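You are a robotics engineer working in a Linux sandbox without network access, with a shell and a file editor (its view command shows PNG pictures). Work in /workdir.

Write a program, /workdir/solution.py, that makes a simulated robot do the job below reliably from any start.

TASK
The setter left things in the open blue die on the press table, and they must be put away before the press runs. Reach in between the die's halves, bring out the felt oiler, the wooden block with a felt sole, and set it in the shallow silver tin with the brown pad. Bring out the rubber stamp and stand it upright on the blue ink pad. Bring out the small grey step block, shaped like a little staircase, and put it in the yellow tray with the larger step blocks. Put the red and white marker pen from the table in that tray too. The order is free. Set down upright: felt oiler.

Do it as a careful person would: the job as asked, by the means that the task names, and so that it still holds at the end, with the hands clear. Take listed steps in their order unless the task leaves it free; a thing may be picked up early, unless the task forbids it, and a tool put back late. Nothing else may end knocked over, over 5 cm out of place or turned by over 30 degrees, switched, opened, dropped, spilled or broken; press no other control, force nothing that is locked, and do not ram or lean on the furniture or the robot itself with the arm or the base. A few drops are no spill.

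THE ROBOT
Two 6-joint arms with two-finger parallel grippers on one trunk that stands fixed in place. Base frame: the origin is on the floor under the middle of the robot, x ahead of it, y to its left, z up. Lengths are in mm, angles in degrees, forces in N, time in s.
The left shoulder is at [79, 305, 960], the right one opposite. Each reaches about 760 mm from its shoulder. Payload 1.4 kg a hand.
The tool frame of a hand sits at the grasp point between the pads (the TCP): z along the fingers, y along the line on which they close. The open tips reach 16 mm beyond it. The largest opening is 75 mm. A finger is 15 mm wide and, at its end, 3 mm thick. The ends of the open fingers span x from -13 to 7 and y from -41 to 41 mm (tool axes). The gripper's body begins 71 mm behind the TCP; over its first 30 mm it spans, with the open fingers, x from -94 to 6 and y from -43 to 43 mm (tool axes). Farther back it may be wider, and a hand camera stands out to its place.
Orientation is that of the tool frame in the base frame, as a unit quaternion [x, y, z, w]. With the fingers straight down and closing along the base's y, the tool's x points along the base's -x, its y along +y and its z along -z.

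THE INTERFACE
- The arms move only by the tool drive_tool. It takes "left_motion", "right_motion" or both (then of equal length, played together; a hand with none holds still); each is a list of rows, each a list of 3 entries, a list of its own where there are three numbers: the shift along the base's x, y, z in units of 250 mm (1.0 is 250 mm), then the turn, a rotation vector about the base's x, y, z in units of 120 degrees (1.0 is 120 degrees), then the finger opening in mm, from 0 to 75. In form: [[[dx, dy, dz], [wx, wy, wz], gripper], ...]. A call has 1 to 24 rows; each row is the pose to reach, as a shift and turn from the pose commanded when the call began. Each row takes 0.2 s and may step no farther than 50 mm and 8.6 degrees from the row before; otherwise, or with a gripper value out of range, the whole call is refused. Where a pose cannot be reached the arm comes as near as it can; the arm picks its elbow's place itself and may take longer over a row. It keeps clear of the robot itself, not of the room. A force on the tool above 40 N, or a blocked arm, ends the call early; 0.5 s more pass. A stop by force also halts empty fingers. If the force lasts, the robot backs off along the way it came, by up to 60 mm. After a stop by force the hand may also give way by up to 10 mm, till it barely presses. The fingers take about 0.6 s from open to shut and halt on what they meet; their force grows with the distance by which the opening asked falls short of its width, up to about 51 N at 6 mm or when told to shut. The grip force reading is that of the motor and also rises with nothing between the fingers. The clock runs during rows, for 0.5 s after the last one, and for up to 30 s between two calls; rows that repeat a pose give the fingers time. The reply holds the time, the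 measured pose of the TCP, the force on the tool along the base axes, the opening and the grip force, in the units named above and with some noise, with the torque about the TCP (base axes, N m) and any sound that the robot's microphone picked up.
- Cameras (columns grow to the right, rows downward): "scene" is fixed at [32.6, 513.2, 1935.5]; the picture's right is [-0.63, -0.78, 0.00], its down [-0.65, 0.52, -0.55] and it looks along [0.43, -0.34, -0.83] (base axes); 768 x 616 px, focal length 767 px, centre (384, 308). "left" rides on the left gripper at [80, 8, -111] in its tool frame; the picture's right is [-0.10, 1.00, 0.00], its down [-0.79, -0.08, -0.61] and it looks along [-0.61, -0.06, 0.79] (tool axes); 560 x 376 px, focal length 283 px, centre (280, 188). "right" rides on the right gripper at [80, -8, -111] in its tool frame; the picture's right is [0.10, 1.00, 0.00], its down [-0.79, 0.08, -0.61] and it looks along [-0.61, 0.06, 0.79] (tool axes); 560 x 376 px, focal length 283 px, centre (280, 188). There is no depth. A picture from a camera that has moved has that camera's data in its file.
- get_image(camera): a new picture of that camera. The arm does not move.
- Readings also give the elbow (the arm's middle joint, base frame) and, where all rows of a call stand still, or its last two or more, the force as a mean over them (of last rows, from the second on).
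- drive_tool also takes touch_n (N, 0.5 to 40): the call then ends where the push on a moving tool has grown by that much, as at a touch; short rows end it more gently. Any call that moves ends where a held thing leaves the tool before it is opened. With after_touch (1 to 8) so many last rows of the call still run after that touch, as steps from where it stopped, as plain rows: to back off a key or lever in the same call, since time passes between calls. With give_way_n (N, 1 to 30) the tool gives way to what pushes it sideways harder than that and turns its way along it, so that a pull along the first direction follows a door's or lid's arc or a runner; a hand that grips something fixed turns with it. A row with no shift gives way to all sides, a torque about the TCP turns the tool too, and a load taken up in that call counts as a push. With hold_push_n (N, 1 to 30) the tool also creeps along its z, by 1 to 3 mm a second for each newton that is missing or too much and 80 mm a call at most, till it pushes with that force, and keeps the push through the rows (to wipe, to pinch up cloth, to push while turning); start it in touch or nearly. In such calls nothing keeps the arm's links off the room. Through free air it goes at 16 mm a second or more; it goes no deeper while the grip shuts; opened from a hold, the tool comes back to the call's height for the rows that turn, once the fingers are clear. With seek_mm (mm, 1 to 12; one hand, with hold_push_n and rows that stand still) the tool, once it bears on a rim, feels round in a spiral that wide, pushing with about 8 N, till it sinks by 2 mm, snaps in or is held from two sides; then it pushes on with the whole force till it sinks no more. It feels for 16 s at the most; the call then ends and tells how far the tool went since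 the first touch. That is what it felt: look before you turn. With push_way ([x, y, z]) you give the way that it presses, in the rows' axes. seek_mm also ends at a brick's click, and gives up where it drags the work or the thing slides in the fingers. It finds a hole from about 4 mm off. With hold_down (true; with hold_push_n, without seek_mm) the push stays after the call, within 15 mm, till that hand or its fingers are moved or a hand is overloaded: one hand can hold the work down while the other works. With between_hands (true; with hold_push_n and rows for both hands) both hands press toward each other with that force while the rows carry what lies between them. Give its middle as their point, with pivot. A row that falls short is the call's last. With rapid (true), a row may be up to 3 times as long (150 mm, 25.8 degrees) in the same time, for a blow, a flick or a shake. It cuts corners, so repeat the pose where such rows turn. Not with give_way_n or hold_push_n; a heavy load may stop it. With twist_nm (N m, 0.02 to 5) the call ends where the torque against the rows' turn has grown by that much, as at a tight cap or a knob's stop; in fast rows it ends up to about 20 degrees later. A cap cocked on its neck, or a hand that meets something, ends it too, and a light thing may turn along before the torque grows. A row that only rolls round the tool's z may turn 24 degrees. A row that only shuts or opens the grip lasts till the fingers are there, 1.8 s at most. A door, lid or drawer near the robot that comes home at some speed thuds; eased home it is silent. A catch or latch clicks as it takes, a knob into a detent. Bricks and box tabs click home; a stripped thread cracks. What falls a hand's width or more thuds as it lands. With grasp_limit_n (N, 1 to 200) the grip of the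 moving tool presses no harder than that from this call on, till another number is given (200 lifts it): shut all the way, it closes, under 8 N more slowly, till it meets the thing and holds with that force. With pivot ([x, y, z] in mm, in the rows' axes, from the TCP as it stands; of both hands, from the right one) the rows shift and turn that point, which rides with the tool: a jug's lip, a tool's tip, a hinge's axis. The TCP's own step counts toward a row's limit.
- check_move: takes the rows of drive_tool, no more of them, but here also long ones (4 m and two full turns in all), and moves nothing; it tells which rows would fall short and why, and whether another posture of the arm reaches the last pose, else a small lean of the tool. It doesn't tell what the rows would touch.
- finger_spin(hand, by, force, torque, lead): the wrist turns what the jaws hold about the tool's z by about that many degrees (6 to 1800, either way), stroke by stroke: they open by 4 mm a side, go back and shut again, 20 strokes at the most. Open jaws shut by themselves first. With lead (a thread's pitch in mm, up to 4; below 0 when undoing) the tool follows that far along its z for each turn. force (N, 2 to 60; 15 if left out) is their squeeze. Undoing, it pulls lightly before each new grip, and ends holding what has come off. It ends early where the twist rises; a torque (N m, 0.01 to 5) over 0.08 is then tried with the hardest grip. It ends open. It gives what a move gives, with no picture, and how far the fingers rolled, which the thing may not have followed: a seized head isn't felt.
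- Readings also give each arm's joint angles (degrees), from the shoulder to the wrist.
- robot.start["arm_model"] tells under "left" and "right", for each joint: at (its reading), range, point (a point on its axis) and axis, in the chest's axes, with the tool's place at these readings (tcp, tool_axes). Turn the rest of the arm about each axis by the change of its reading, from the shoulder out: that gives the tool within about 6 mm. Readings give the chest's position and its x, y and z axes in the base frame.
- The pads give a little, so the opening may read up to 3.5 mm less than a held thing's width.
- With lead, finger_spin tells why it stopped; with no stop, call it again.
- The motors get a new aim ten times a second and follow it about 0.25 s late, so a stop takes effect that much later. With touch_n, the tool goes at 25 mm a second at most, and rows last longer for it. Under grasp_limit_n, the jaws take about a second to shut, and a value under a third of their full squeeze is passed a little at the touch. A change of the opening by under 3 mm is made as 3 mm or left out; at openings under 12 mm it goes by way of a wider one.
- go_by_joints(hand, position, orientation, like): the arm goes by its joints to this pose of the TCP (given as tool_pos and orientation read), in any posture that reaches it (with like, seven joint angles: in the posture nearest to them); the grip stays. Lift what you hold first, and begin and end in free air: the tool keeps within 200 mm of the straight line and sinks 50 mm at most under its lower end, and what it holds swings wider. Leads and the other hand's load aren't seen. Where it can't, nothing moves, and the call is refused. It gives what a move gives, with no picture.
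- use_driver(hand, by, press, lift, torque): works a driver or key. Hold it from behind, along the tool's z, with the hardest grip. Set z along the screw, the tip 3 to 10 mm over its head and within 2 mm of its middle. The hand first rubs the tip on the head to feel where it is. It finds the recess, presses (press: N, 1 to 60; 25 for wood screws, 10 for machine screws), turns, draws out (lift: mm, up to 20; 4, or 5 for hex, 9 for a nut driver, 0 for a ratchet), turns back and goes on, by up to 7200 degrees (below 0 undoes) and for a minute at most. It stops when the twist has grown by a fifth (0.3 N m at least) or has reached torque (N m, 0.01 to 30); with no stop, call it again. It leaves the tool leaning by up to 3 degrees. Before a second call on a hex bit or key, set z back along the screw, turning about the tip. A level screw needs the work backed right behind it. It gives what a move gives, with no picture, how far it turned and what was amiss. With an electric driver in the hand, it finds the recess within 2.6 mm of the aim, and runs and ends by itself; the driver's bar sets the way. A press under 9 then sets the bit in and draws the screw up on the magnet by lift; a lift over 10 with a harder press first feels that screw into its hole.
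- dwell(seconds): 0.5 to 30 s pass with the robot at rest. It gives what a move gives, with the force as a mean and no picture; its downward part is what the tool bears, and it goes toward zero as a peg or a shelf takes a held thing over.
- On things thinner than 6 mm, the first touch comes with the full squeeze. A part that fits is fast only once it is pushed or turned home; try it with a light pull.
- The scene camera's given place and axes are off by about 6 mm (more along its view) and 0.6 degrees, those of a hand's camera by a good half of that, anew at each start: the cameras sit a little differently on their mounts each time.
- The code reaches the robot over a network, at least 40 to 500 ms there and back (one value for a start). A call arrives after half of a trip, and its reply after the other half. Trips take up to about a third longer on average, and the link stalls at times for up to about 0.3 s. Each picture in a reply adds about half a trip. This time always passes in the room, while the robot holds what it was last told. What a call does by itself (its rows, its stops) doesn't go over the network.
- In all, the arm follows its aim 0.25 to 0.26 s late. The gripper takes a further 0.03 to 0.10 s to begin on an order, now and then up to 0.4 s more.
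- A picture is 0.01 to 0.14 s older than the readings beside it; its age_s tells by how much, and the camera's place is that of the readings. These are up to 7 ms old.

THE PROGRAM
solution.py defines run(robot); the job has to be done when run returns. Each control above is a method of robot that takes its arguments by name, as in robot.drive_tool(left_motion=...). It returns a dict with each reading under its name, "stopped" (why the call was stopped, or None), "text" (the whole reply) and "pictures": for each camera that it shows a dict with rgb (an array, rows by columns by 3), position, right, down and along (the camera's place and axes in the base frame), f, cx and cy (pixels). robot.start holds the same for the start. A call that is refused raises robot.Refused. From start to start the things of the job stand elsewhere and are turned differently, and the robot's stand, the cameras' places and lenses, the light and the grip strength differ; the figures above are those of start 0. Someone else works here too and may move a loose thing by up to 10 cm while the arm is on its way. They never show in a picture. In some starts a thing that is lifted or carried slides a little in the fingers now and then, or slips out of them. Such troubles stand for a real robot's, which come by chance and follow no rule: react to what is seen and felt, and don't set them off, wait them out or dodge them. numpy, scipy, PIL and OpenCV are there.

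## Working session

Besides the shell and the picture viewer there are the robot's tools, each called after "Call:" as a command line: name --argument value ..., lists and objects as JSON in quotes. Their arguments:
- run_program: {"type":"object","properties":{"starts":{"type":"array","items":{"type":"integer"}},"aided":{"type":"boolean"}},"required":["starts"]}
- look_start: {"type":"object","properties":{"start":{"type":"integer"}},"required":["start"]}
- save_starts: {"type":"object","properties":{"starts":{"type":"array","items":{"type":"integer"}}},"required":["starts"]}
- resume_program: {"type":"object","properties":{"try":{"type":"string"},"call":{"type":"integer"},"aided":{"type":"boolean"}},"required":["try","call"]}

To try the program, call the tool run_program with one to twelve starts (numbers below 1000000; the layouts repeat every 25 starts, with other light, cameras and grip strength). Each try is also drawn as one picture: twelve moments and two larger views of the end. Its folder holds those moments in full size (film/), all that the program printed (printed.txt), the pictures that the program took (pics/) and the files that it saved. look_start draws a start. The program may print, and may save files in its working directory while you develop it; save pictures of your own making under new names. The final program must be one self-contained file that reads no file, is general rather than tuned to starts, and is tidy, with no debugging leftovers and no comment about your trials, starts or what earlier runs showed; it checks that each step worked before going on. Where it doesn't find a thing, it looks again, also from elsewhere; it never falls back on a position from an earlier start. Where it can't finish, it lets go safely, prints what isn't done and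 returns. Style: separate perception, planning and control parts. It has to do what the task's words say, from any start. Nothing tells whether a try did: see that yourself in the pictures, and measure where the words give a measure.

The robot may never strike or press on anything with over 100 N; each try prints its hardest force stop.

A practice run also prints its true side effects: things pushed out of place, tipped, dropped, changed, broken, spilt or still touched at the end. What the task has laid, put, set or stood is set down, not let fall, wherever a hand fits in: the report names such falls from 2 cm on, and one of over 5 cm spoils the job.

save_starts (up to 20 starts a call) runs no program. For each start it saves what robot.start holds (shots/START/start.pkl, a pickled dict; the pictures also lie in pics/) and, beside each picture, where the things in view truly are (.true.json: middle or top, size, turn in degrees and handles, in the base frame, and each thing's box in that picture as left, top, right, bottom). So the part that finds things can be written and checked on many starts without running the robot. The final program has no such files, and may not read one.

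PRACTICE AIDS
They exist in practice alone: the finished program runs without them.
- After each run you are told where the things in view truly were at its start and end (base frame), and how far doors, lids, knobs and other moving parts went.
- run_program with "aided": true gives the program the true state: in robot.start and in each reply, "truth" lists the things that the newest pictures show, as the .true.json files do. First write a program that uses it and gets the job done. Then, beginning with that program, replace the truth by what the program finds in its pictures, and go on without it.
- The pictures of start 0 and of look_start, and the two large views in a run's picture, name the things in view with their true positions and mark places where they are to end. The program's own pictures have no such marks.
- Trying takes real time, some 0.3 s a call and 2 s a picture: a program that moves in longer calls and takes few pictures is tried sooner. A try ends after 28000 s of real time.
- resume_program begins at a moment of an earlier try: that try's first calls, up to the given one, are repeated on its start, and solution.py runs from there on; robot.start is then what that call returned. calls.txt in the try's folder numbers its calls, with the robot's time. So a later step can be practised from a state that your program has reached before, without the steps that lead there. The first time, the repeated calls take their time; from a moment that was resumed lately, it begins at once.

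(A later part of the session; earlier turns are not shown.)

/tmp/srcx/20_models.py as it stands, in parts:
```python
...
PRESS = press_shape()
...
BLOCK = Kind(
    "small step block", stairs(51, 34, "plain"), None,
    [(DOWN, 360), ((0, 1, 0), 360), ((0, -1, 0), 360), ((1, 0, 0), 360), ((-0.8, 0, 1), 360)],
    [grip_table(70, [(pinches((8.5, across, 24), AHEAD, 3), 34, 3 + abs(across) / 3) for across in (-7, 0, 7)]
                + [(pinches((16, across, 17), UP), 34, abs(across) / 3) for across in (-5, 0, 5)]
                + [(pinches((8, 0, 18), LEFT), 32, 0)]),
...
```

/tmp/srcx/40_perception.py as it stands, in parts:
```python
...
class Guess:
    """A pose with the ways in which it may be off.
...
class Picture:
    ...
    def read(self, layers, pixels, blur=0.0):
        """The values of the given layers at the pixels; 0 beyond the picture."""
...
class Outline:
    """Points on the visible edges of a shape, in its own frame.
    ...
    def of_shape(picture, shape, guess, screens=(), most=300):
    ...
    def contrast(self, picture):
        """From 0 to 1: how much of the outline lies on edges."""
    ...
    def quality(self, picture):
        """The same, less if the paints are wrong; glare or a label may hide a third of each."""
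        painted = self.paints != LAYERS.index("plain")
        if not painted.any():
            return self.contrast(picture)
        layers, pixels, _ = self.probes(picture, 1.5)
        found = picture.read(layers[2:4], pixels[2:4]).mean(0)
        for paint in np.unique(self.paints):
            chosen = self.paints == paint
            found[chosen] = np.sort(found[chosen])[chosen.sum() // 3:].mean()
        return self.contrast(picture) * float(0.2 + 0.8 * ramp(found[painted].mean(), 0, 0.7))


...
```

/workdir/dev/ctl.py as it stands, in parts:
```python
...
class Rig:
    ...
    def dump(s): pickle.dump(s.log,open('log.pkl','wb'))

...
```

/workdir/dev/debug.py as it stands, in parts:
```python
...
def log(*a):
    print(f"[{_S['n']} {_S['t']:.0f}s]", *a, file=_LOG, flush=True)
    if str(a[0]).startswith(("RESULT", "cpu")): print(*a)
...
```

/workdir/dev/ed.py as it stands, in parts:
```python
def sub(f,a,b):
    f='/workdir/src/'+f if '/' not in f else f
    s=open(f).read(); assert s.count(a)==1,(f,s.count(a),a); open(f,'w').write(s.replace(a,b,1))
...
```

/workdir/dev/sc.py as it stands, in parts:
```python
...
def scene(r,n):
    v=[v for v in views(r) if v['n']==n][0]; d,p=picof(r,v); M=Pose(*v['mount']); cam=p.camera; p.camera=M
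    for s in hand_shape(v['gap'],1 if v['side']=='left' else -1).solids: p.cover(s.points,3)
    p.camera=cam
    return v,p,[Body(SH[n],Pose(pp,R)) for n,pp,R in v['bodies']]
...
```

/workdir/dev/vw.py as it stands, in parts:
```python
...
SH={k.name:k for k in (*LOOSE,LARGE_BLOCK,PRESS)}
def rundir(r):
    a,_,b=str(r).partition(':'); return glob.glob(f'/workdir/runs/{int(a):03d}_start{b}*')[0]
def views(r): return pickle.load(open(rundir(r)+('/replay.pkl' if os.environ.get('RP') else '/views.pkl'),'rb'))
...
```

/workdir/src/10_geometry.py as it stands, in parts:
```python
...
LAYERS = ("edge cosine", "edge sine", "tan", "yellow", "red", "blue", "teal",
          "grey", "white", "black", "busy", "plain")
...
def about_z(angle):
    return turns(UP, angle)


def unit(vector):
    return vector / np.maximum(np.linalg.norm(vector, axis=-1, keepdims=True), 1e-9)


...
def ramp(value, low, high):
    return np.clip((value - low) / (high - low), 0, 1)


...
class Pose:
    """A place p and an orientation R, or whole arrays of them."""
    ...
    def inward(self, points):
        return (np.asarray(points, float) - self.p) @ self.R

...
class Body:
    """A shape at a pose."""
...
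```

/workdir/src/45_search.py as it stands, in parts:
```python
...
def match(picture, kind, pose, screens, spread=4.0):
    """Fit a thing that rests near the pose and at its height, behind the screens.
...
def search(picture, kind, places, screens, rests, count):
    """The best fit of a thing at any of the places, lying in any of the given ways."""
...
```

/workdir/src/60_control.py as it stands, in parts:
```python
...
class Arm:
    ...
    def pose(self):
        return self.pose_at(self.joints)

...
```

```bash
cd /workdir; cat src/70_task.py; cat dev/bb.py; cat dev/rp.py; cat dev/mk.sh; cat dev/debug.py
```

```text
# ----------------------------------------------------------------------------
# The job
# ----------------------------------------------------------------------------

HOMES = {PEN: TRAY, BLOCK: TRAY, OILER: TIN, STAMP: INK_PAD}
PARKING_HEIGHT = TABLE_HEIGHT + 115
MOST_SETBACKS = 8
MOST_SLIDE = 35.0


def is_home(thing, home):
    """Whether a thing lies in the tray, or stands upright on the pad that is meant for it."""
    if home.shape is TRAY:
        return bool(within(thing.middle, home))
    pose, pad = home.pose.inverse() @ thing.pose, home.shape.solids[0]
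    sole = pose.outward(thing.shape.corners[thing.shape.corners[:, 2] < 5])
    return bool(pose.R[2, 2] > 0.98 and abs(pose.p[2] - pad.high[2]) < 8
                and (np.abs(sole[:, :2]) < pad.high[:2] + 3).all())


def level_pose(kind, pose, bodies):
    """The pose into which a thing settles when it is let go there."""
    rest = max((rest for rest, _ in kind.rests), key=lambda rest: rest.R[2] @ pose.R[2])
    middle, R = pose.outward(kind.middle), pose.R @ rest.R.T
    places = level_places(bodies)
    places = places[np.linalg.norm((places - middle)[:, :2], axis=1) < 30]
    bottom = pose.outward(kind.corners)[:, 2].min()
    level = places[np.abs(places[:, 2] - bottom).argmin(), 2] if len(places) else bottom
    return Pose([*middle[:2], level], about_z(heading(R[:, 0]))) @ rest


class Job:
    def __init__(self, robot):
        self.arms = [Arm(robot, side) for side in ("left", "right")]
        self.eyes = Eyes(robot, self.arms)
        self.room = self.planner = None

    # -- moving about

    def parking_joints(self, arm):
        """A posture with the hand swung out to the side, out of the scene camera's way."""
        yaw = 80 * arm.mirror
        place = (arm.linkage.points[0] + 250 * about_z(yaw)[:, 0]) * (1, 1, 0) + PARKING_HEIGHT * UP
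        return arm.joints_for(Pose(place, pointing(5, yaw)))

    def travel(self, arm, joints):
        path = self.planner.route(arm, joints)
        if path is None:
            raise Setback(f"there is no free way for the {arm.side} arm")
        arm.follow(path, 0.7 if arm.held else 1.0)

    def park(self, arms):
        for arm in arms:
            if not arm.parked:
                self.travel(arm, self.parking_joints(arm))
                arm.parked = True

    def go(self, arm, pose):
        """Bring a hand to a pose in free air, with the other arm out of its way."""
        self.park([other for other in self.arms if other is not arm])
        self.travel(arm, arm.joints_for(pose))
        arm.settle(pose, 12)

    # -- looking

    def prepare(self):
        """Swing the arms aside, learn how the cameras sit, and find the press."""
        for arm in self.arms:
            if arm.gap < FULL_OPENING - 2:
                arm.set_fingers(FULL_OPENING)
            if arm.pose.p[2] < PARKING_HEIGHT - 10:
                arm.slide(arm.pose.shifted((PARKING_HEIGHT - arm.pose.p[2]) * UP), pace=1.0)
            self.eyes.learn_mount(arm)
            arm.follow(np.linspace(arm.joints, self.parking_joints(arm), 20))
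            arm.parked = True
            if arm.mount_quality < 0.7:
                self.eyes.learn_mount(arm)
        if not any(self.eyes.find_press() for _ in range(3)):
            raise Setback("the press is not in view")
        self.room = self.eyes.room
        self.planner = Planner(self.room, self.arms)

    def survey(self):
        """Park the hands, check the places of all things in the scene picture and look for missing ones."""
        for arm in self.arms:
            for _ in range(3):
                try:
                    self.park([arm])
                except Setback:
                    with contextlib.suppress(Setback):
                        self.withdraw(arm)
        self.eyes.remember_scene([kind for kind in LOOSE if kind.key and kind not in self.room.things])

    def look_at(self, kind, lead):
        """Point a hand's camera at the lead's first place; gives the thing's match, None without a view."""
        views = self.planner.viewpoints(lead.places[0] + 15 * UP, kind)
        if not views:
            return None
        arm, pose = views[min(lead.side, len(views) - 1)]
        self.go(arm, pose)
        return self.eyes.look_from_hand(arm, [kind], lead).get(kind, NO_MATCH)

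    def is_certain(self, kind, result, side=0):
        """Whether a match holds; a weak one has to be borne out from another side."""
        if result.good and result.quality < (0.68 if kind.key else SURE):
            result = self.look_at(kind, Lead([self.room.things[kind].middle - 15 * UP], side=side)) or result
        if not result.good:
            self.room.things.pop(kind, None)
        return result.good

    def tour(self, kind, lead):
        """Look at the places of a lead in their order; tells whether the thing was found."""
        places = lead.places
        for _ in range(lead.looks):
            if not len(places):
                break
            distances = np.linalg.norm(places - places[0], axis=1)
            result = self.look_at(kind, lead._replace(places=places[distances < 200]))
            if result and self.is_certain(kind, result, 1 - lead.side):
                return True
            places = self.eyes.unseen(places[distances > 40]) if result else places[distances > 80]
        return False

    def locate(self, kind):
        """Find a thing: where it should be, else by the scene camera, else on a tour."""
        room = self.room
        if kind in room.last_places:
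            hints = [] if kind in room.dropped else [room.last_places[kind]]
        else:
            hints = room.press.pose.outward(grid([95], (-100, 0, 100), [DIE_HEIGHT])) if kind in IN_DIE else []
        if any(self.tour(kind, Lead(room.unmistakable(kind, room.places_for(kind, hint, 200)))) for hint in hints):
            return
        self.park([arm for arm in self.arms if not arm.held])
        if self.is_certain(kind, self.eyes.look_over_scene([kind] if kind.key else []).get(kind, NO_MATCH)):
            return
        room.handled.add(kind)
        if not any(self.tour(kind, lead) for lead in self.eyes.leads(kind)):
            raise Hopeless(f"the {kind.name} is nowhere to be seen")

    # -- handling

    def aim(self, arm, kind, grip):
        """Bring the open hand before a thing, looking at it on the way; gives the pose to grip in."""
        planned = self.room.things[kind].pose
        tool, arm.opening = planned @ grip.pose, grip.opening
        seen = False
        for lookout in self.planner.lookouts(arm, self.room.things[kind], tool) + [None]:
            self.go(arm, backed_off(tool) if lookout is None else lookout)
            seen |= kind in self.eyes.look_from_hand(arm, [kind])
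            if kind not in self.room.things or (lookout is None and not seen):
                self.room.forget(kind)
                raise Setback(f"the {kind.name} is not where it was")
            pose = self.room.things[kind].pose
            distance, angle = planned.apart(pose)
            if distance > 20 or angle > 12:
                raise Setback(f"the {kind.name} lies otherwise than was planned for")
            tool = pose @ grip.pose
        return tool

    def pick(self, arm, kind, grip):
        """Take a thing with the given grip and draw it out into free air."""
        tool = self.aim(arm, kind, grip)
        arm.settle(backed_off(tool, 0.55))
        self.room.handled.add(kind)
        if kind is PEN:
            arm.settle(backed_off(tool, 0.14), 3)
            arm.lower(tool, 8)
        else:
            arm.settle(tool)
        note("grip", arm, kind, tool)
        arm.set_fingers(0, grasp_limit_n=kind.squeeze)
        log("  gap", arm.gap, grip.width)
        if not max(8, grip.width - 19) < arm.gap < grip.width + 19:
            raise Setback(f"the fingers missed the {kind.name}")
        tool = arm.pose
        self.room.vacated.append(self.room.things.pop(kind))
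        self.room.dropped.discard(kind)
        aimed = tool.inverse() @ self.room.vacated[-1].pose @ grip.pose
        arm.held = Body(kind, aimed.shifted(-aimed.p[1] * LEFT) @ grip.hold.inverse())
        arm.lift(12)
        arm.settle(backed_off(tool), 10)

    def placing(self, arm, goals, wish=None):
        """The best tool pose at which the held thing rests at one of the goals, with its set."""
        nods = np.array([0, -4, 4, -8, 8])
        grips = arm.held.pose.inverse() @ Pose(R=turns(LEFT, nods))
        for places in (places for places in goals if len(places.poses)):
            if wish is not None:
                distance, angle = (wish @ arm.held.pose).apart(places.poses)
                places = places._replace(costs=places.costs + np.minimum((distance + angle) / 6, 14))
            for option in self.planner.placings(arm, arm.held.shape, grips, (nods / 2) ** 2, places, arm.gap):
                log("  placing", places.free, round(option.cost, 1), option.place.p, nods[option.grip], arm.joints_for(option.place @ grips[option.grip]))
                return option.place @ grips[option.grip], places
        return None, None

    def descend(self, arm, tool, hover):
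        """Lower the held thing until it bears; gives how far above the tool's aim that is."""
        arm.settle(tool.shifted(hover * UP), 4)
        with contextlib.suppress(Blocked):
            arm.settle(tool.shifted((hover - 42) * UP))
            arm.lower(tool, 14)
            arm.ease_off()
        return arm.pose.p[2] - tool.p[2]

    def put_down(self, arm, find_goals, look):
        """Carry the held thing over one of the goals, look again, and set it down.

        If it bears too early it may have slid, so it is raised and looked at once more.
        Tells whether there was a place for it.
        """
        kind, allowance = arm.held.shape, 0
        tool, places = self.placing(arm, find_goals())
        for _ in range(5):
            if tool is None:
                return False
            self.go(arm, tool.shifted(places.hover * UP))
            look()
            before, (tool, places) = tool, self.placing(arm, find_goals(), tool)
            if tool is not None and np.less(before.apart(tool), (30, 20)).all():
                if self.descend(arm, tool, places.hover) < max(places.drop, allowance):
                    self.release(arm)
                    return True
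                log("  early", arm.pose.p[2] - tool.p[2])
                arm.lift(25)
                allowance = MOST_SLIDE
        raise Setback(f"the {kind.name} does not come to rest in its place")

    def release(self, arm):
        kind, tool = arm.held.shape, arm.pose
        note("release", arm, kind, arm.pose)
        self.room.put(kind, level_pose(kind, tool @ arm.held.pose, self.room.bodies()))
        arm.held = None
        arm.set_fingers(min(FULL_OPENING, arm.gap + RELEASE_PLAY + 3))
        arm.slide(backed_off(tool), pace=0.45)
        arm.set_fingers(FULL_OPENING)

    def carry_home(self, arm):
        """Set the held thing down in its home and look at it; tells whether the grip allowed that."""
        kind = arm.held.shape
        home = HOMES[kind]

        def look():
            if home not in self.eyes.look_from_hand(arm, [home]):
                self.room.forget(home)
                self.locate(home)

        if not self.put_down(arm, lambda: self.planner.goals(kind, home), look):
            return False
        if home is TRAY:
            self.eyes.look_from_hand(arm)
        elif kind not in self.eyes.look_from_hand(arm, [kind]):
            self.room.forget(kind)
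        return True

    def carry_aside(self, arm, wish):
        """Set the held thing down on the free table, as like the wished pose as may be."""
        kind = arm.held.shape

        def goals():
            places = self.planner.waysides(kind, wish.p)
            distance, angle = wish.apart(places.poses)
            places = places._replace(costs=places.costs + distance / 15 + angle / 8)
            return [places, places._replace(free=14, drop=30)]

        def look():
            self.eyes.look_from_hand(arm)
            self.eyes.look_over_scene()

        if not self.put_down(arm, goals, look):
            raise Setback(f"there is no room to set the {kind.name} down")

    def withdraw(self, arm):
        """Draw a hand that is among the things back into free air."""
        if not arm.held and arm.opening < 10:
            arm.set_fingers(min(FULL_OPENING, arm.gap + 30))
        if arm.pose.p[2] < TABLE_HEIGHT + 80 or not self.planner.is_free(arm, arm.pose, 12):
            for pose in (backed_off(arm.pose), arm.pose.shifted(50 * UP), backed_off(arm.pose, 0.5)):
                if np.isfinite(strain(arm, arm.joints_for(pose))):
                    arm.slide(pose)
                    break
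        if not arm.held and arm.opening < FULL_OPENING:
            arm.set_fingers(FULL_OPENING)

    # -- the steps of the job

    def is_done(self, kind):
        things = self.room.things
        return kind in things and HOMES[kind] in things and is_home(things[kind], things[HOMES[kind]])

    def advance(self, kind):
        """Take the next step that brings a thing nearer to its home."""
        home = HOMES[kind]
        if home not in self.room.things:
            return self.locate(home)
        for arm in self.arms:
            if arm.held:
                return self.carry_home(arm) or self.carry_aside(arm, Pose(self.room.things[home].pose.p))
        if kind not in self.room.things:
            return self.locate(kind)
        move, stops = self.planner.next_move(kind, home)
        if not move:
            self.room.forget(kind)
            raise Setback(f"no grip brings the {kind.name} to the {home.name}")
        log("PLAN", kind.name, stops, move.arm.side, round(move.cost, 1), move.place.p,
            move.arm.joints_for(self.room.things[kind].pose @ move.grip.pose), move.arm.joints_for(move.place @ move.grip.hold))
        self.pick(move.arm, kind, move.grip)
        if stops:
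            self.carry_aside(move.arm, move.place)

    def put_away(self, kind):
        """Bring one thing to its home, over stops on the table where one grip won't do."""
        setbacks = 0
        for _ in range(MOST_SETBACKS + 10):
            if self.is_done(kind) or setbacks > MOST_SETBACKS:
                break
            try:
                self.advance(kind)
            except Setback as setback:
                print(f"Setback: {setback}.")
                log("SETBACK", setback)
                setbacks += MOST_SETBACKS / 2 if isinstance(setback, Hopeless) else 1
                self.recover(kind)
        self.empty_hands()
        log("RESULT", kind.name, self.is_done(kind))

    def recover(self, kind):
        for arm in self.arms:
            if not arm.parked:
                with contextlib.suppress(Setback):
                    self.withdraw(arm)
            if arm.lost_at is not None:
                self.room.last_places[kind], arm.lost_at = self.planner.below(arm.lost_at), None
                self.room.dropped.add(kind)

    def empty_hands(self):
        """Set down whatever is still held, wherever that can be done."""
        for arm in self.arms:
            for _ in range(2):
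                if arm.held:
                    with contextlib.suppress(Setback):
                        self.carry_aside(arm, Pose(self.planner.below(arm.pose.p)))
            if arm.held:
                with contextlib.suppress(Setback):
                    arm.lower(arm.pose.shifted((TABLE_HEIGHT - arm.pose.p[2]) * UP), 0)
                    arm.ease_off()
                with contextlib.suppress(Setback):
                    if arm.held:
                        self.release(arm)


def run(robot):
    job = Job(robot)
    try:
        job.prepare()
    except Setback as setback:
        print(f"Nothing is done: {setback}.")
        return
    job.survey()
    for kind in CARRIED * 2:
        if not job.is_done(kind):
            job.put_away(kind)
            job.survey()
    left = [kind for kind in CARRIED if not job.is_done(kind)]
    for kind in left:
        print(f"Not done: the {kind.name} is not in its place, the {HOMES[kind].name}.")
    if not left:
        print("All four things are put away.")
# block benchmark: match from perturbed truth, search, false positives
from sc import *
import multiprocessing as mp
def cases():
    out=[]
    for r in ('11','12:2','12:4','13:0','13:7','15:2','15:11','15:15','15:18')+tuple(sys.argv[2].split(',') if len(sys.argv)>2 else ()):
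        try: V=views(r)
        except Exception: continue
        for v in V:
            if v['held'] or 'rubber stamp' not in V[0]['truth']: continue
            B=[Body(SH[n],Pose(pp,R)) for n,pp,R in v['bodies']]; P=B[0].pose.p; st=V[0]['truth']['rubber stamp'][0]
            off=P-(st[0]-90,st[1],900); t=v['truth'].get(BLOCK.name)
            if t is None: t=(np.array([st[0],st[1]-110,1127.]),-90,0)
            cam=Pose(*v['camera']); c=t[0]+off
            def vis(c): l=cam.inward(c); return 60<l[2]<420 and abs(l[0])<.9*l[2] and -.5*l[2]<l[1]<.6*l[2]
            if t[0][2]>1100 and vis(c) and cam.p[2]>1100: out.append((r,v['n'],'die',c-(0,0,17),about_z(-90)))
            elif t[0][2]<1000 and vis(P+(90,-110,225)) and cam.p[2]>1110: out.append((r,v['n'],'none',P+(90,-110,210),about_z(-90)))
    V={v['n']:v for v in views('15:11')}; k=[b for b in V[100]['bodies'] if b[0]==BLOCK.name][0]; T0=Pose(k[1],k[2]); c=T0.outward(BLOCK.middle)
    R=about_z(62)@T0.R; T=Pose(c+(-30,15.5,0)-R@BLOCK.middle,R)
    out+=[('15:11',n,'table',np.array((T if n>100 else T0).p),np.array((T if n>100 else T0).R)) for n in (98,100,119,122,126)]
    out+=[('15:11',n,'none',np.array([450,-200,900.]),about_z(0)) for n in (128,130,132,134,136)]
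    return out
def one(c):
    r,n,what,p0,R0=c; v,p,B=scene(r,n); T=Pose(p0,R0); S=[b for b in B if b.shape is not BLOCK]; rng=np.random.default_rng(n); t0=time.time()
    def err(m): return (m.quality,m.share,*(m.pose.outward(BLOCK.middle)-T.outward(BLOCK.middle))[:2],T.apart(m.pose)[1]) if m.share else (0,0,99,99,99)
    ms=[err(match(p,BLOCK,Pose(T.p+np.r_[rng.normal(size=2)*(4,2),0],about_z(rng.normal()*3)@T.R),S)) for _ in range(3)]
    s=(0,)*5
    if 's' in sys.argv[1]:
        e=Eyes(None,[]); e.room=Room(B[0]); 
        if r=='15:11' and n>90: e.room.handled.add(BLOCK)
        e.room.things={b.shape:b for b in S if b.shape in LOOSE}; s=err(e._search(p,BLOCK,S,Lead(e.room.places_for(BLOCK,T.p+np.r_[rng.normal(size=2)*(8,25),0],200))))
    return c[:3],np.array(ms),np.array(s),time.time()-t0
if __name__=='__main__':
    C=cases(); K=int(os.environ.get('K',1)); C=[c for i,c in enumerate(C) if c[2]=='table' or (c[2]=='none' and i%K==0) or (c[2]=='die' and unit([v for v in views(c[0]) if v['n']==c[1]][0]['camera'][0]-c[3])[2]>.13)]
    with mp.Pool(2) as P: O=P.map(one,C,1)
    for what in ('die','table','none'):
        o=[x for x in O if x[0][2]==what and x[1][:,1].max()>.3 or what=='none'==x[0][2]]; M=np.vstack([x[1] for x in o]); S=np.array([x[2] for x in o])
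        if what=='none': print(what,len(o),'match q',np.percentile(M[:,0],[50,90,100])*100,'search q',np.percentile(S[:,0],[50,90,100])*100,[(x[0][:2],x[2][0].round(2)) for x in o if x[2][0]>.58]); continue
        for nm,A in (('match',M),('search',S))[:1+('s' in sys.argv[1])]:
            d=np.hypot(A[:,2],A[:,3]); print(what,len(o),nm,'q0/10/50',np.percentile(A[:,0],[0,10,50])*100,'err50/90/max',np.percentile(d,[50,90,100]),'ang',np.percentile(A[:,4],[50,90,100]))
        print('  bad m',[(*x[0][:2],x[1][:,0].min().round(2),np.hypot(*x[1][:,2:4].T).max().round()) for x in o if x[1][:,0].min()<.6 or np.hypot(*x[1][:,2:4].T).max()>7])
        if 's' in sys.argv[1]: print('  bad s',[(*x[0][:2],x[2][0].round(2),np.hypot(*x[2][2:4]).round(),x[2][4].round()) for x in o if x[2][0]<.63 or np.hypot(*x[2][2:4])>8])
    print('time',sum(x[3] for x in O))
# replay the hand views of a run through the present perception
from st import *
TN={"yellow tray":"parts tray","oil tin":"oil pad tin"}
import lib
class Rob:
    def get_image(s,camera): return dict(pictures={camera:s.d})
def replay(r,show=True):
    V=views(r); room,arms,pl=state(r,V[0]['n']); rob=Rob(); eyes=Eyes(rob,arms); eyes.room=room; out=[]; G=lib.__dict__; msgs=[]
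    G['log']=lambda *a: msgs.append(' '.join(map(str,a))); G['trace']=lambda p,rm,a,reg,seen: msgs.append(('reg',reg,p))
    for a in arms: a.error=np.zeros(9)
    st=V[0]['truth']['rubber stamp'][0]; off=room.press.pose.p-(st-(90,0,249)); prev=V[0]; NV=[]
    for v in V:
        a=arms[v['side']=='right']; rob.d,_=picof(r,v); a.mount=Pose(*v['mount']); a.gap=v['gap']
        a.stated_mount=Pose([80,8*a.mirror,-111],a.mount.R)
        a.stated_mount=stated(r,a); a.note_camera(Picture(rob.d).camera)
        rec={SH[k]:Pose(p,Rm) for k,p,Rm in v['bodies'] if SH[k] in LOOSE}
        a.held=v['held'] and Body(SH[v['held'][0]],Pose(*v['held'][1:]))
        for k in LOOSE:
            t=v['truth'].get(TN.get(k.name,k.name))
            if k not in rec or (a.held and a.held.shape is k): room.things.pop(k,None)
            elif k in room.things and t is not None and np.linalg.norm(room.things[k].middle-t[0]-off)>40 or k not in room.things and k.name not in v['seen']: room.put(k,rec[k])
        room.blocks=[Body(LARGE_BLOCK,Pose(p,Rm)) for k,p,Rm in v['bodies'] if k==LARGE_BLOCK.name]
        wanted=[SH[k] for k in v['seen'] if SH[k] in CARRIED][-1:] if not a.held else []
        near=rec[wanted[0]].p if wanted else None
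        eyes._find_blocks=lambda *a: None
        msgs.clear(); seen=eyes.look_from_hand(a,wanted,Lead(room.places_for(wanted[0],near,200)) if wanted else None); reg=[m for m in msgs if m[0]=='reg'][0]; p=reg[2]
        es=[]
        for k in seen:
            t=v['truth'].get(TN.get(k.name,k.name))
            if t is not None:
                e=room.things[k].middle-t[0]-off; ya=wrapped(heading(room.things[k].pose.R[:,0])-t[1],180)
                es.append(f"{k.name.split()[-1]} {seen[k].quality:.2f}/{seen[k].share:.1f} {e[0]:.0f},{e[1]:.0f},{ya:.0f}°")
                if k in wanted: out.append((r,v['n'],k.name,*e[:2],ya))
        for k in wanted:
            if k not in seen: es.append('MISSED '+k.name); out.append((r,v['n'],k.name,np.nan,np.nan,np.nan))
        if show: print(v['n'],v['side'][0],[m.split()[1] for m in msgs if type(m) is str and 'register' in m],[m[7:] for m in msgs if type(m) is str and ('grip' in m or 'miss' in m)],' | '.join(es),flush=True)
        NV.append(dict(v,camera=(np.array(p.camera.p),np.array(p.camera.R)),seen=[k.name for k in seen],held=a.held and (a.held.shape.name,np.array(a.held.pose.p),np.array(a.held.pose.R)),bodies=[(b.shape.name,np.array(b.pose.p),np.array(b.pose.R)) for b in room.bodies()]))
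    pickle.dump(NV,open(rundir(r)+'/replay.pkl','wb'))
    return out
_st={}
def stated(r,a):
    if (r,a.side) not in _st:
        s=int(rundir(r).split('start')[-1]); d=load(s if os.path.exists(f'/workdir/shots/{s}') else s%25); b=Arm(R(d),a.side)
        _st[r,a.side]=b.pose.inverse()@Picture(d['pictures'][a.side]).camera
    return _st[r,a.side]
if __name__=='__main__':
    O=[o for r in sys.argv[1].split(',') for o in replay(r,len(sys.argv)<3)]
    for k in CARRIED:
        e=np.abs(np.array([o[3:] for o in O if o[2]==k.name]).reshape(-1,3))
        if len(e): print(k.name,len(e),'missed',np.isnan(e[:,0]).sum(),'median',np.nanmedian(e,0),'p90',np.nanpercentile(e,90,0),'max',np.nanmax(e,0))
#!/bin/bash
cd /workdir; cat src/[0-9]*.py dev/debug.py > solution.py; python -c "import ast;ast.parse(open('solution.py').read())"

import pickle, time, traceback
np.set_printoptions(precision=1, suppress=True, linewidth=200)
_S = dict(t=0, truth={}, n=0, views=[], c0=time.process_time())
_NAMES = {"yellow tray": "parts tray", "oil tin": "oil pad tin"}
_LIMIT = 2700
_LOG = open("log.txt", "w")
def log(*a):
    print(f"[{_S['n']} {_S['t']:.0f}s]", *a, file=_LOG, flush=True)
    if str(a[0]).startswith(("RESULT", "cpu")): print(*a)
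def record(arm, reply, rows):
    _S["t"] = reply["time_s"]
    extra = ""
    if arm.held and _true(arm.held.shape):
        c = _true(arm.held.shape); extra = f"held {arm.pose.inward(c[0]) - arm.held.middle} z {c[0][2]} {c[1:]}"
    log("    d", arm.side[0], rows, arm.pose.p, round(np.degrees(np.arccos(-arm.pose.R[2, 2]))), "F", arm.force, "gap", arm.gap, extra)
    if reply["stopped"] or reply.get("sound") or "out of reach" in reply["text"]:
        log("  !", reply["stopped"], reply.get("sound"), [l for l in reply["text"].split("\n") if "reach" in l])
def _true(kind):
    return _S["truth"].get(_NAMES.get(kind.name, kind.name))
def note(what, arm, kind, tool):
    log(" ", what, kind.name, "tool", arm.pose.p, "true", _true(kind), "force", arm.force)
def trace(picture, room, arm, registered, seen):
    log("  view", arm.side, registered, "err", arm.error, [(k.name.split()[-1], (room.things[k].middle - _true(k)[0]).round().tolist() if _true(k) else room.things[k].middle.round().tolist()) for k in seen])
    _S["views"].append(dict(n=_S["n"], side=arm.side, camera=(np.array(picture.camera.p), np.array(picture.camera.R)), gap=arm.gap,
        mount=(np.array(arm.mount.p), np.array(arm.mount.R)), truth=dict(_S["truth"]), seen=[k.name for k in seen],
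        held=arm.held and (arm.held.shape.name, np.array(arm.held.pose.p), np.array(arm.held.pose.R)),
        bodies=[(b.shape.name, np.array(b.pose.p), np.array(b.pose.R)) for b in room.bodies()]))
class _Spy:
    def __init__(s, r): s.r = r; s.start = r.start; s.Refused = r.Refused
    def __getattr__(s, name):
        def call(**kw):
            reply = getattr(s.r, name)(**kw); _S["n"] += 1
            for t in reply.get("truth") or []:
                if "centre" in t: _S["truth"][t["name"]] = (np.array(t["centre"]), t.get("yaw"), t.get("tilt"))
            return reply
        return call
_run = run
class _Late(BaseException): pass
def _alarm(*a): raise _Late()
def run(robot):
    import os, signal, threading
    w = threading.Timer(_LIMIT + 60, os._exit, [3]); w.daemon = True; w.start()
    try: signal.signal(signal.SIGALRM, _alarm); signal.alarm(_LIMIT)
    except Exception as e: print("no alarm", e)
    t0 = time.time()
    try: _run(_Spy(robot))
    except (Exception, _Late): print(traceback.format_exc()[-1500:])
    signal.alarm(0); w.cancel()
    log("cpu", time.process_time() - _S["c0"], "real", time.time() - t0)
    pickle.dump(_S["views"], open("views.pkl", "wb"))
```

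```bash
cd /workdir; for s in 105 109 110 112 113 114; do echo == $s; grep -E "small step block|SETBACK|register|RESULT" runs/019_start$s/log.txt | grep -v " d " | awk '/RESULT small/{print; exit} {print}' | cut -c1-150; done; cat dev/sc.py dev/st.py dev/lib.py
```

```text
== 105
[15 55s]   register 0.8 215 [-1.  -0.3 -0.6 -0.5  1.4  1.9  1.4 -2.7  0.4]
[15 55s]   miss small step block 0.0 0.0
[15 55s]   see small step block 0.84 1.0
[15 55s] PLAN small step block 0 left 34.6 [453.9  87.6 918.9] [ 13.6  47.1  45.    0.9 103.8   0.7] [ 27.8  27.8  80.7  47.9  76.5 -28.1]
[17 76s]   register 0.69 206 [ 0.2  0.4 -0.2  0.   0.  -0.1 -1.8  1.   0.3]
[17 76s]   see small step block 0.85 1.0
[20 82s]   register 0.72 258 [ 0.2  0.1  0.1 -0.1  0.1 -0.  -0.2  0.2  0.1]
[20 82s]   see small step block 0.88 1.0
[23 90s]   grip small step block tool [ 746.7  172.1 1134. ] true None force [-5.6  1.6 -1.5]
[34 120s]   register 0.88 201 [-0.3 -0.1 -0.2 -0.2  0.3  0.1  0.3  0.1 -0.2]
[46 152s]   release small step block tool [453.8  68.2 931.8] true None force [-2.3  1.1  6.1]
[50 159s]   register 0.87 117 [ 0.2 -0.1  0.1 -0.  -0.  -0.1 -0.2 -0.2  0.1]
[50 159s]   see small step block 0.75 0.89
[50 159s] RESULT small step block True
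== 109
[15 58s]   register 0.64 248 [-0.3  1.4  0.6  2.9 -0.6 -0.   8.6 -2.8  3.8]
[15 58s]   miss small step block 0.0 0.0
[15 58s]   see small step block 0.57 1.0
[17 74s]   register 0.62 274 [ 0.3 -0.  -0.   0.3  0.3  0.  -0.2 -2.4  0.1]
[17 74s]   miss small step block 0.0 0.0
[17 74s]   see small step block 0.66 1.0
[19 90s]   register 0.62 207 [-0.  -0.1  0.1  0.  -0.  -0.3  1.1  0.2  0.1]
[19 90s]   see small step block 0.72 1.0
[19 90s] PLAN small step block 0 right 41.0 [ 429.7 -429.   920.8] [ -3.5  31.8  74.6 -16.4  86.6  -0. ] [-18.6  30.2  77.5  62.9  86.8 -18.5]
[21 96s]   register 0.71 198 [ 0.3 -0.2  0.2  0.2 -0.1  0.4  0.8 -0.2 -0.1]
[21 96s]   miss small step block 0.62 1.0
[21 96s]   see small step block 0.62 1.0
[21 96s] SETBACK the small step block is not where it was
[25 116s]   register 0.65 215 [-0.2 -0.1 -0.1  0.1  0.1  0.   0.  -0.1 -0.3]
[25 116s]   miss small step block 0.0 0.0
[25 116s]   see small step block 0.72 1.0
[27 133s]   register 0.63 212 [-0.1 -0.2  0.1  0.1 -0.4 -0.3  1.2  0.4  0.3]
[27 133s]   see small step block 0.72 1.0
[27 133s] PLAN small step block 0 right 43.0 [ 517.5 -446.7  917.3] [-4.1 37.5 59.9 -1.3 87.3 -0.3] [-20.6  26.9  85.4  35.5  78.5 -17.6]
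[29 140s]   register 0.54 283 [ 0.1 -0.   0.2 -0.   0.1  0.2  0.4  0.1 -0.3]
[29 140s]   see small step block 0.67 1.0
[31 145s]   register 0.59 287 [ 0.   0.1 -0.2  0.1  0.1 -0.   0.5  0.1 -0.6]
[31 145s]   see small step block 0.65 1.0
[38 158s]   grip small step block tool [ 732.7 -341.3 1135.1] true None force [-3.9 -0.5 -1.2]
[49 183s]   register 0.76 250 [-0.1  0.  -0.2 -0.2  0.2  0.3  1.  -0.  -0.6]
[53 196s]   release small step block tool [ 532.3 -456.9  938.4] true None force [0.3 1.1 0.2]
[57 202s]   register 0.83 172 [ 0.2 -0.2  0.2  0.  -0.   0.   0.3  0.5  0.1]
[57 202s]   see small step block 0.47 0.93
[57 202s] RESULT small step block True
== 110
[11 49s]   register 0.72 216 [-0.4 -1.   0.7  1.7 -0.2 -0.4 -6.1 -1.8  0.1]
[11 49s]   miss small step block 0.0 0.0
[11 49s]   see small step block 0.75 1.0
[13 67s]   register 0.73 212 [ 0.6  0.4 -0.1 -0.2  0.3 -0.  -0.9 -1.1  0.2]
[13 67s]   see small step block 0.79 1.0
[13 67s] PLAN small step block 0 right 39.4 [ 416.8 -431.3  920. ] [-4.8 39.3 55.8  1.  84.8 -0.6] [-20.3  27.   80.6  58.4  88.8  -5. ]
[15 74s]   register 0.72 280 [-0.3 -0.1  0.3 -0.2 -0.2  0.1 -1.6  1.3 -0.9]
[15 74s]   see small step block 0.71 1.0
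[17 80s]   register 0.62 294 [ 0.  -0.   0.1 -0.2 -0.  -0.  -0.3  0.   0.2]
[17 80s]   see small step block 0.79 1.0
[24 93s]   grip small step block tool [ 718.7 -343.1 1134.2] true None force [-6.2  0.3 -1.4]
[36 121s]   register 0.86 167 [-0.3 -0.4  0.2 -0.2  0.1  0.5  0.5  2.  -0.8]
[44 141s]   release small step block tool [ 425.5 -445.6  931.7] true None force [-0.7  0.   2.7]
[48 147s]   register 0.9 102 [ 0.1 -0.1  0.1 -0.  -0.   0.   0.1  0.2  0.1]
[48 147s]   see small step block 0.79 0.97
[48 147s] RESULT small step block True
== 112
[13 51s]   register 0.76 270 [-0.4  0.  -0.6  0.8 -2.5  2.4  8.5  0.5  2.6]
[13 51s]   miss small step block 0.0 0.0
[13 51s]   see small step block 0.82 1.0
[13 51s] PLAN small step block 0 right 57.8 [384.6 -76.2 920.8] [ 33.2  54.7  37.3  -5.5 123.5  -2. ] [31.4 28.7 78.6 61.7 96.9 31.4]
[19 87s]   register 0.62 274 [-1.   0.6  0.2  1.3  0.9 -1.8  6.8  4.3  1.9]
[19 87s]   see small step block 0.7 1.0
[22 90s]   register 0.62 254 [ 0.5  0.1 -0.3  0.5  0.2  0.2  2.1 -0.9 -0.4]
[22 90s]   see small step block 0.65 0.47
[26 97s]   grip small step block tool [ 689.5    5.4 1132.8] true None force [3.3 3.6 2.3]
[38 124s]   register 0.85 165 [ 0.1 -0.1 -0.  -0.   0.8  0.7 -0.8  1.7 -0.1]
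[43 139s]   release small step block tool [405.9 -86.1 925.4] true None force [3.5 1.4 1.1]
[47 145s]   register 0.8 135 [ 0.1 -0.1 -0.1  0.1  0.2 -0.1 -0.4 -0.1  0.1]
[47 145s]   see small step block 0.72 0.95
[47 145s] RESULT small step block True
== 113
[13 50s]   register 0.77 254 [-0.3  0.2  0.6  2.5 -1.7 -0.4  2.3 -5.3  2.4]
[13 50s]   miss small step block 0.0 0.0
[13 50s]   see small step block 0.7 1.0
[15 67s]   register 0.69 244 [-0.2 -0.1  0.  -0.  -0.3 -0.1  0.5  2.1 -0.5]
[15 67s]   see small step block 0.74 0.99
[15 67s] PLAN small step block 0 right 41.8 [ 421.  -441.1  920. ] [-3.8 39.7 55.4  0.9 86.6 -0.3] [-21.1  26.9  81.1  58.9  85.1 -20. ]
[17 73s]   register 0.77 288 [-0.2  0.   0.3  0.   0.2 -0.1 -0.1  0.3 -0.3]
[17 73s]   see small step block 0.76 1.0
[20 80s]   register 0.74 285 [ 0.1  0.  -0.2  0.1 -0.2 -0.3  0.6  0.5 -0.3]
[20 80s]   see small step block 0.77 1.0
[28 93s]   grip small step block tool [ 727.7 -342.  1135.8] true None force [-4.4  0.2 -0.3]
[40 119s]   register 0.88 176 [-0.7 -0.4  0.2 -0.1 -0.5  0.3 -0.3  2.9  0.1]
[47 136s]   release small step block tool [ 440.  -441.9  926.8] true None force [ 4.8 -2.   4.8]
[51 142s]   register 0.87 98 [ 0.1 -0.  -0.   0.1 -0.1 -0.2 -0.4  0.   0.2]
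[51 142s]   see small step block 0.83 0.91
[51 142s] RESULT small step block True
== 114
[13 53s]   register 0.68 201 [-0.2  0.7  0.1  0.9 -0.8 -2.9  7.1  3.5  1.6]
[13 53s]   miss small step block 0.0 0.0
[13 53s]   see small step block 0.7 1.0
[18 85s]   register 0.56 230 [-0.   0.7  0.   0.3  1.  -0.   3.1  3.6  1.1]
[18 85s]   see small step block 0.63 0.99
[18 85s] PLAN small step block 0 right 47.1 [392.6 -24.2 920. ] [ 33.   53.6  36.7  -0.3 119.1   0. ] [38.4 29.7 77.4 55.2 99.5 27.4]
[20 91s]   register 0.55 269 [ 0.1  0.1  0.  -0.  -0.1  0.2  0.2 -0.2  0. ]
[20 91s]   see small step block 0.76 1.0
[22 94s]   register 0.66 263 [ 0.2  0.1 -0.1  0.1 -0.1  0.   0.6 -0.1 -0.3]
[22 94s]   miss small step block 0.6 0.86
[22 94s]   see small step block 0.0 0.0
[22 94s] SETBACK the small step block is not where it was
[25 102s]   register 0.6 227 [-0.   0.  -0.1  0.   0.   0.   0.1 -0.6  0.4]
[25 102s]   miss small step block 0.0 0.0
[25 102s]   see small step block 0.64 0.99
[30 133s]   register 0.69 296 [ 0.   0.  -0.   0.  -0.1 -0.1  0.1 -0.   0.1]
[30 133s]   see small step block 0.75 1.0
[30 133s] PLAN small step block 0 right 46.3 [392.6 -24.2 920. ] [ 34.   54.9  34.5   0.6 123.7   0. ] [38.6 30.1 77.2 55.1 99.6 27.6]
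[35 156s]   register 0.61 247 [-0.1  0.   0.2 -0.2  0.   0.1  0.2 -0.1 -0.3]
[35 156s]   miss small step block 0.59 1.0
[35 156s]   see small step block 0.0 0.0
[35 156s] SETBACK the small step block is not where it was
[39 163s]   register 0.6 234 [ 0.1 -0.  -0.   0.2 -0.1  0.1 -0.1 -0.1  0.5]
[39 163s]   miss small step block 0.0 0.0
[39 163s]   see small step block 0.73 0.99
[44 193s]   register 0.69 291 [-0.  -0.   0.  -0.  -0.  -0.   0.1  0.2 -0.1]
[44 193s]   see small step block 0.75 1.0
[44 193s] PLAN small step block 0 right 47.1 [392.6 -24.2 920. ] [ 34.2  55.5  33.5   1.  124.3   0. ] [38.7 30.1 77.3 55.  99.6 27.7]
[49 216s]   register 0.6 244 [-0.2  0.1  0.  -0.2  0.  -0.  -0.1  0.1 -0.4]
[49 216s]   miss small step block 0.6 1.0
[49 216s]   see small step block 0.0 0.0
[49 216s] SETBACK the small step block is not where it was
[52 221s]   register 0.61 236 [ 0.2 -0.   0.   0.1 -0.   0.   0.1  0.   0.4]
[52 221s]   miss small step block 0.0 0.0
[52 221s]   see small step block 0.66 0.99
[57 252s]   register 0.69 290 [ 0.   0.   0.  -0.  -0.  -0.   0.1  0.1 -0. ]
[57 252s]   see small step block 0.74 1.0
[57 252s] PLAN small step block 0 right 47.0 [392.6 -24.2 920. ] [ 34.1  55.4  33.8   0.8 124.    0. ] [38.8 30.1 77.3 55.  99.6 27.8]
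[62 275s]   register 0.6 244 [-0.2  0.1 -0.  -0.2  0.  -0.1 -0.1  0.3 -0.4]
[62 275s]   see small step block 0.65 1.0
[64 278s]   register 0.64 276 [ 0.1 -0.1  0.2 -0.1 -0.1 -0.   0.6  0.3  0. ]
[64 278s]   see small step block 0.68 1.0
[70 288s]   grip small step block tool [ 692.2   14.6 1130.2] true None force [ 1.7  2.7 -2.5]
[79 309s]   register 0.66 206 [-0.3 -0.2 -0.1  0.5  0.2  0.3  0.1  0.   0.8]
[87 330s]   release small step block tool [414.  -31.4 925.7] true None force [4.1 3.  5.9]
[91 336s]   register 0.63 84 [-0.  -0.2  0.1  0.1  0.1  0.1 -0.  -0.2  0.2]
[91 336s]   see small step block 0.82 0.89
[91 336s] RESULT small step block True
from vw import *
def scene(r,n):
    v=[v for v in views(r) if v['n']==n][0]; d,p=picof(r,v); M=Pose(*v['mount']); cam=p.camera; p.camera=M
    for s in hand_shape(v['gap'],1 if v['side']=='left' else -1).solids: p.cover(s.points,3)
    p.camera=cam
    return v,p,[Body(SH[n],Pose(pp,R)) for n,pp,R in v['bodies']]
if __name__=='__main__':
  for n in (42,44,49,52):
    v,p,B=scene(11,n); S=[b for b in B if b.shape is not BLOCK]; pl=level_places(S); t0=time.time()
    print(n,p.camera.p,np.array(likely_places(p,BLOCK,pl,S,10)).round().tolist())
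    m=match(p,BLOCK,Pose([694,24,1110],about_z(-90)),S); print('  true',m.quality,m.share,m.pose.p)
    m=search(p,BLOCK,pl,S,BLOCK.rests[:1],10); print('  found',m.quality,m.share,m.pose.p,heading(m.pose.R[:,0]),time.time()-t0)
# planner state from a recorded view
from sc import *
import re
class R:
    def __init__(s,d): s.start=d
def errors(r):
    E={}
    for l in open(rundir(r)+'/log.txt'):
        m=re.match(r'\[(\d+) \d+s\]\s+view (\w+) \w+ err \[([^]]*)\]',l)
        if m: E[int(m[1])]=(m[2],np.array(m[3].split(),float))
    return E
def state(r,n):
    s=int(rundir(r).split('start')[-1]); d=load(s if os.path.exists(f'/workdir/shots/{s}') else s%25); arms=[Arm(R(d),h) for h in('left','right')]
    V=views(r); v=[v for v in V if v['n']==n][0]; B=[Body(SH[k],Pose(p,Rm)) for k,p,Rm in v['bodies']]
    room=Room(B[0])
    for b in B[1:]:
        if b.shape is LARGE_BLOCK: room.blocks.append(b)
        else: room.things[b.shape]=b
    for a in arms:
        a.mount=Pose([80,8*a.mirror,-111],np.array([[-.098*a.mirror,-.787,-.609],[.995,-.078*a.mirror,-.06*a.mirror],[0,-.612,.791]]))
        for k,(side,e) in errors(r).items():
            if k<=n and side==a.side: a.error=e
        if a.side==v['side']:
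            a.mount=Pose(*v['mount']); a.reading=a.joints_for(Pose(*v['camera'])@a.mount.inverse())-a.error[:6]; a.gap=v['gap']
            if v['held']: a.held=Body(SH[v['held'][0]],Pose(*v['held'][1:]))
    return room,arms,Planner(room,arms)
def lean(T): return np.degrees(np.arccos(-T.R[...,2,2])).round()
import glob as _g
for _f in sorted(_g.glob(__import__('os').environ.get('SRC','/workdir/src')+'/[0-9]*.py')): exec(compile(open(_f).read(),_f,'exec'))
import sys,time,pickle,json,glob,os
from util import load,truth,starts,loadpic,crop,save
np.set_printoptions(precision=1,suppress=True,linewidth=200,legacy='1.25')
def log(*a): print(*a)
```

```bash
cd /workdir/dev; export OMP_NUM_THREADS=1 OPENBLAS_NUM_THREADS=1; cat > b2.py <<'E'
# true vs false block scores against the registration quality
from sc import *
import multiprocessing as mp,re
def cases():
    out=[]
    for r in sys.argv[1].split(','):
        try: V=views(r)
        except Exception as e: print(r,e); continue
        L=open(rundir(r)+'/log.txt').read()
        m=re.search(r'\[(\d+) \d+s\]\s+grip small step block',L); g=int(m[1]) if m else 10**9
        for v in V:
            if v['held']: continue
            B=[Body(SH[n],Pose(pp,R)) for n,pp,R in v['bodies']]; P=B[0].pose.p; cam=Pose(*v['camera'])
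            def vis(c): l=cam.inward(c); return 60<l[2]<420 and abs(l[0])<.9*l[2] and -.5*l[2]<l[1]<.6*l[2]
            c=P+(90,-110,225)
            if vis(c) and unit(cam.p-c)[2]>.13: out.append((r,v['n'],'die' if v['n']<g else 'none',P+(90,-110,210),about_z(-90)))
    return out
def one(c):
    r,n,what,p0,R0=c; v,p,B=scene(r,n); T=Pose(p0,R0); S=[b for b in B if b.shape is not BLOCK]; rng=np.random.default_rng(n)
    reg=Outline.of_shape(p,PRESS,Guess(B[0].pose),S[1:]).quality(p)
    q=[match(p,BLOCK,Pose(T.p+np.r_[rng.normal(size=2)*(4,2),0],about_z(rng.normal()*3)@T.R),S) for _ in range(2)]
    f=[match(p,BLOCK,Pose(T.p+(dx,dy,0),T.R),S) for dx,dy in ((60,0),(10,55),(0,-55))]
    return r,n,what,reg,p.grain,[m.quality if m.share>.3 else np.nan for m in q],[m.quality if m.share>.3 else np.nan for m in f]
if __name__=='__main__':
    with mp.Pool(2) as P: O=P.map(one,cases(),1)
    pickle.dump(O,open('/tmp/b2.pkl','wb'))
    for o in sorted(O,key=lambda o:(o[2],o[3])): print(o[0],o[1],o[2],'reg %.2f grain %.3f'%o[3:5],np.array(o[5])*100,np.array(o[6])*100)
E
timeout 500 python b2.py 19:105,19:109,19:110,19:112,19:113,19:114,13:0,13:7,15:2,15:15,15:18,12:4,12:2 | cut -c1-110
```

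```text
19:109 29 die reg 0.55 grain 0.073 [59.2 59.2] [37.2 43.2 39.2]
19:114 18 die reg 0.57 grain 0.084 [58.7 58.5] [25.1 30.4 21.5]
19:109 17 die reg 0.60 grain 0.073 [63.4 57.8] [36.5 33.5 28.2]
19:114 39 die reg 0.60 grain 0.083 [60.1 59.5] [30.  14.3 35.7]
19:114 52 die reg 0.61 grain 0.080 [60.8 62.3] [30.6 30.3 30. ]
15:15 41 die reg 0.61 grain 0.070 [68.3 66.3] [34.3 29.  23.1]
19:114 25 die reg 0.62 grain 0.085 [59.1 57.6] [33.5 28.1 28.5]
12:2 47 die reg 0.63 grain 0.063 [59.8 59.2] [34.3 19.3 29.5]
19:109 25 die reg 0.66 grain 0.067 [66.7 66.6] [51.5 41.4 34.5]
19:109 15 die reg 0.67 grain 0.063 [54.2 57.4] [37.8 41.3 25.2]
19:114 44 die reg 0.68 grain 0.046 [68.1 68. ] [22.6  5.1 31.1]
19:114 57 die reg 0.68 grain 0.047 [66.7 67.5] [21.   6.6 32.9]
15:18 77 die reg 0.68 grain 0.063 [63.3 65.8] [42.3 38.5 33.2]
12:2 42 die reg 0.69 grain 0.053 [78.7 76.7] [20.8 21.  28.4]
12:4 54 die reg 0.70 grain 0.053 [71.7 73.8] [38.6 29.6 31.6]
19:114 30 die reg 0.71 grain 0.047 [69.6 67.9] [22.3  6.9 29.9]
19:110 15 die reg 0.71 grain 0.071 [65.4 62.6] [46.1 30.6 39.5]
15:15 39 die reg 0.71 grain 0.066 [67.7 66.5] [25.8 18.6 38.3]
19:114 13 die reg 0.71 grain 0.043 [69.5 69.3] [23.7 12.3 33.7]
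15:18 72 die reg 0.71 grain 0.065 [63.8 62.7] [18.4  3.5 39.9]
12:4 56 die reg 0.71 grain 0.054 [64.  65.3] [27.6 12.2 28. ]
19:110 11 die reg 0.71 grain 0.070 [67.7 65.5] [44.8 40.6 41.6]
13:7 54 die reg 0.72 grain 0.040 [80.1 80.8] [52.2 33.2 44.8]
13:7 69 die reg 0.72 grain 0.039 [84.7 82.5] [37.8 31.8 28.7]
13:7 57 die reg 0.73 grain 0.038 [73.8 73.5] [46.1 40.2 33.5]
13:0 46 die reg 0.74 grain 0.051 [79.2 79.4] [39.2 31.9 28.5]
13:7 71 die reg 0.74 grain 0.038 [76.8 76.4] [60.8 17.4 30.8]
15:2 37 die reg 0.75 grain 0.054 [78.2 78.1] [21.9 22.1 26. ]
13:0 49 die reg 0.75 grain 0.052 [76.1 75. ] [27.8 26.3 35. ]
12:4 52 die reg 0.76 grain 0.054 [66.2 65.5] [32.7 31.3 32.2]
19:113 13 die reg 0.77 grain 0.049 [66.8 65.2] [46.5 41.8 46.2]
19:112 13 die reg 0.80 grain 0.044 [75.2 74.7] [23.6 10.3 24.8]
19:105 15 die reg 0.80 grain 0.054 [76.5 76.7] [59.6 31.3 23.5]
13:7 52 die reg 0.80 grain 0.039 [73.3 73.4] [38.3 21.2 27.9]
15:18 154 none reg 0.49 grain 0.075 [32.8 31.4] [16.2 12.7 24.6]
13:0 84 none reg 0.57 grain 0.053 [36.2 36.4] [26.1 32.4  nan]
19:109 112 none reg 0.59 grain 0.065 [22.9 15. ] [14.6 24.3  nan]
12:4 174 none reg 0.60 grain 0.058 [16.4 18.6] [18.9 29.6 19.8]
12:4 179 none reg 0.61 grain 0.058 [20.5 20.1] [13.1 24.  28.1]
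12:4 196 none reg 0.62 grain 0.058 [26.9 28.6] [18.6 31.  27.6]
12:4 168 none reg 0.62 grain 0.057 [22.2 16.2] [ 7.1 10.6 28.8]
12:4 185 none reg 0.62 grain 0.060 [16.8 16.3] [18.4 28.2 27.7]
12:4 207 none reg 0.63 grain 0.059 [13.8 26. ] [14.6 26.4 26.6]
15:2 133 none reg 0.65 grain 0.060 [30.5 30.6] [18.1 14.5 23. ]
12:4 201 none reg 0.66 grain 0.058 [23.5 20.7] [ 8.  11.5 27.4]
12:4 159 none reg 0.66 grain 0.058 [49.2 52.7] [28.6 25.4 35.6]
19:114 183 none reg 0.66 grain 0.054 [21.4 17.1] [16.6 26.9 29.3]
12:4 157 none reg 0.72 grain 0.056 [27.  22.9] [15.   9.4 31.5]
12:4 163 none reg 0.72 grain 0.059 [16.6 17.8] [16.7  4.6 22.5]
19:110 171 none reg 0.72 grain 0.063 [22.9 15.4] [17.6 32.  37. ]
12:4 161 none reg 0.73 grain 0.052 [21.4 21.7] [14.2 10.2 25.3]
12:4 155 none reg 0.73 grain 0.056 [ 8.3 29.8] [14.8 33.5 23.2]
19:113 124 none reg 0.74 grain 0.049 [24.2 28.1] [23.3 25.8  nan]
13:0 132 none reg 0.76 grain 0.059 [21. 18.] [15.9  9.6 34.3]
13:0 134 none reg 0.76 grain 0.055 [13.6 23.7] [13.1  7.2 37.3]
13:7 102 none reg 0.76 grain 0.036 [31.8 41.8] [11.8 35.5 35.4]
13:0 130 none reg 0.79 grain 0.051 [22.5 23.3] [10.9 34.5 31.6]
19:114 97 none reg 0.80 grain 0.036 [24.5 27.5] [47.  41.7  nan]
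13:7 165 none reg 0.82 grain 0.038 [43.  36.5] [14.5 33.  29.5]
```

```bash
cd /workdir/dev; export OMP_NUM_THREADS=1 OPENBLAS_NUM_THREADS=1; python - <<'E'
from ed import *
sub('40_perception.py','''        """The same, less if the paints are wrong; glare or a label may hide a third of each."""
        painted = self.paints != LAYERS.index("plain")
        if not painted.any():
            return self.contrast(picture)
''','''        """The same, less if the paints are wrong; glare or a label may hide a third of each.

        The edges of a plain thing are faint, and a grainy picture is allowed to show less of them.
        """
        painted = self.paints != LAYERS.index("plain")
        if not painted.any():
            return self.contrast(picture) * float(1 + 0.15 * ramp(picture.grain, 0.045, 0.08))
''')
E
K=2 timeout 560 python bb.py s 19:105,19:109,19:110,19:112,19:113,19:114
```

```text
die 21 match q0/10/50 [62.5 66.3 74.1] err50/90/max [2.3 3.9 5.3] ang [1.3 3.  7.9]
die 21 search q0/10/50 [66.3 72.3 82. ] err50/90/max [ 3.   6.5 12. ] ang [1.8 4.1 5.1]
  bad m []
  bad s [('11', 42, 0.73, 12.0, 4.0)]
table 5 match q0/10/50 [61.8 63.  68.9] err50/90/max [0.4 1.  6.5] ang [0.3 1.1 1.4]
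table 5 search q0/10/50 [53.9 61.2 75.6] err50/90/max [ 0.5 55.7 92.4] ang [ 1.3 11.2 17.5]
  bad m []
  bad s [('15:11', 119, 0.54, 92.0, 17.0)]
none 15 match q [30.3 43.1 55.6] search q [47.8 67.3 71.5] [(('12:4', 163), 0.62), (('12:4', 185), 0.69), (('12:4', 201), 0.65), (('15:11', 132), 0.72)]
time 959.58833527565
```

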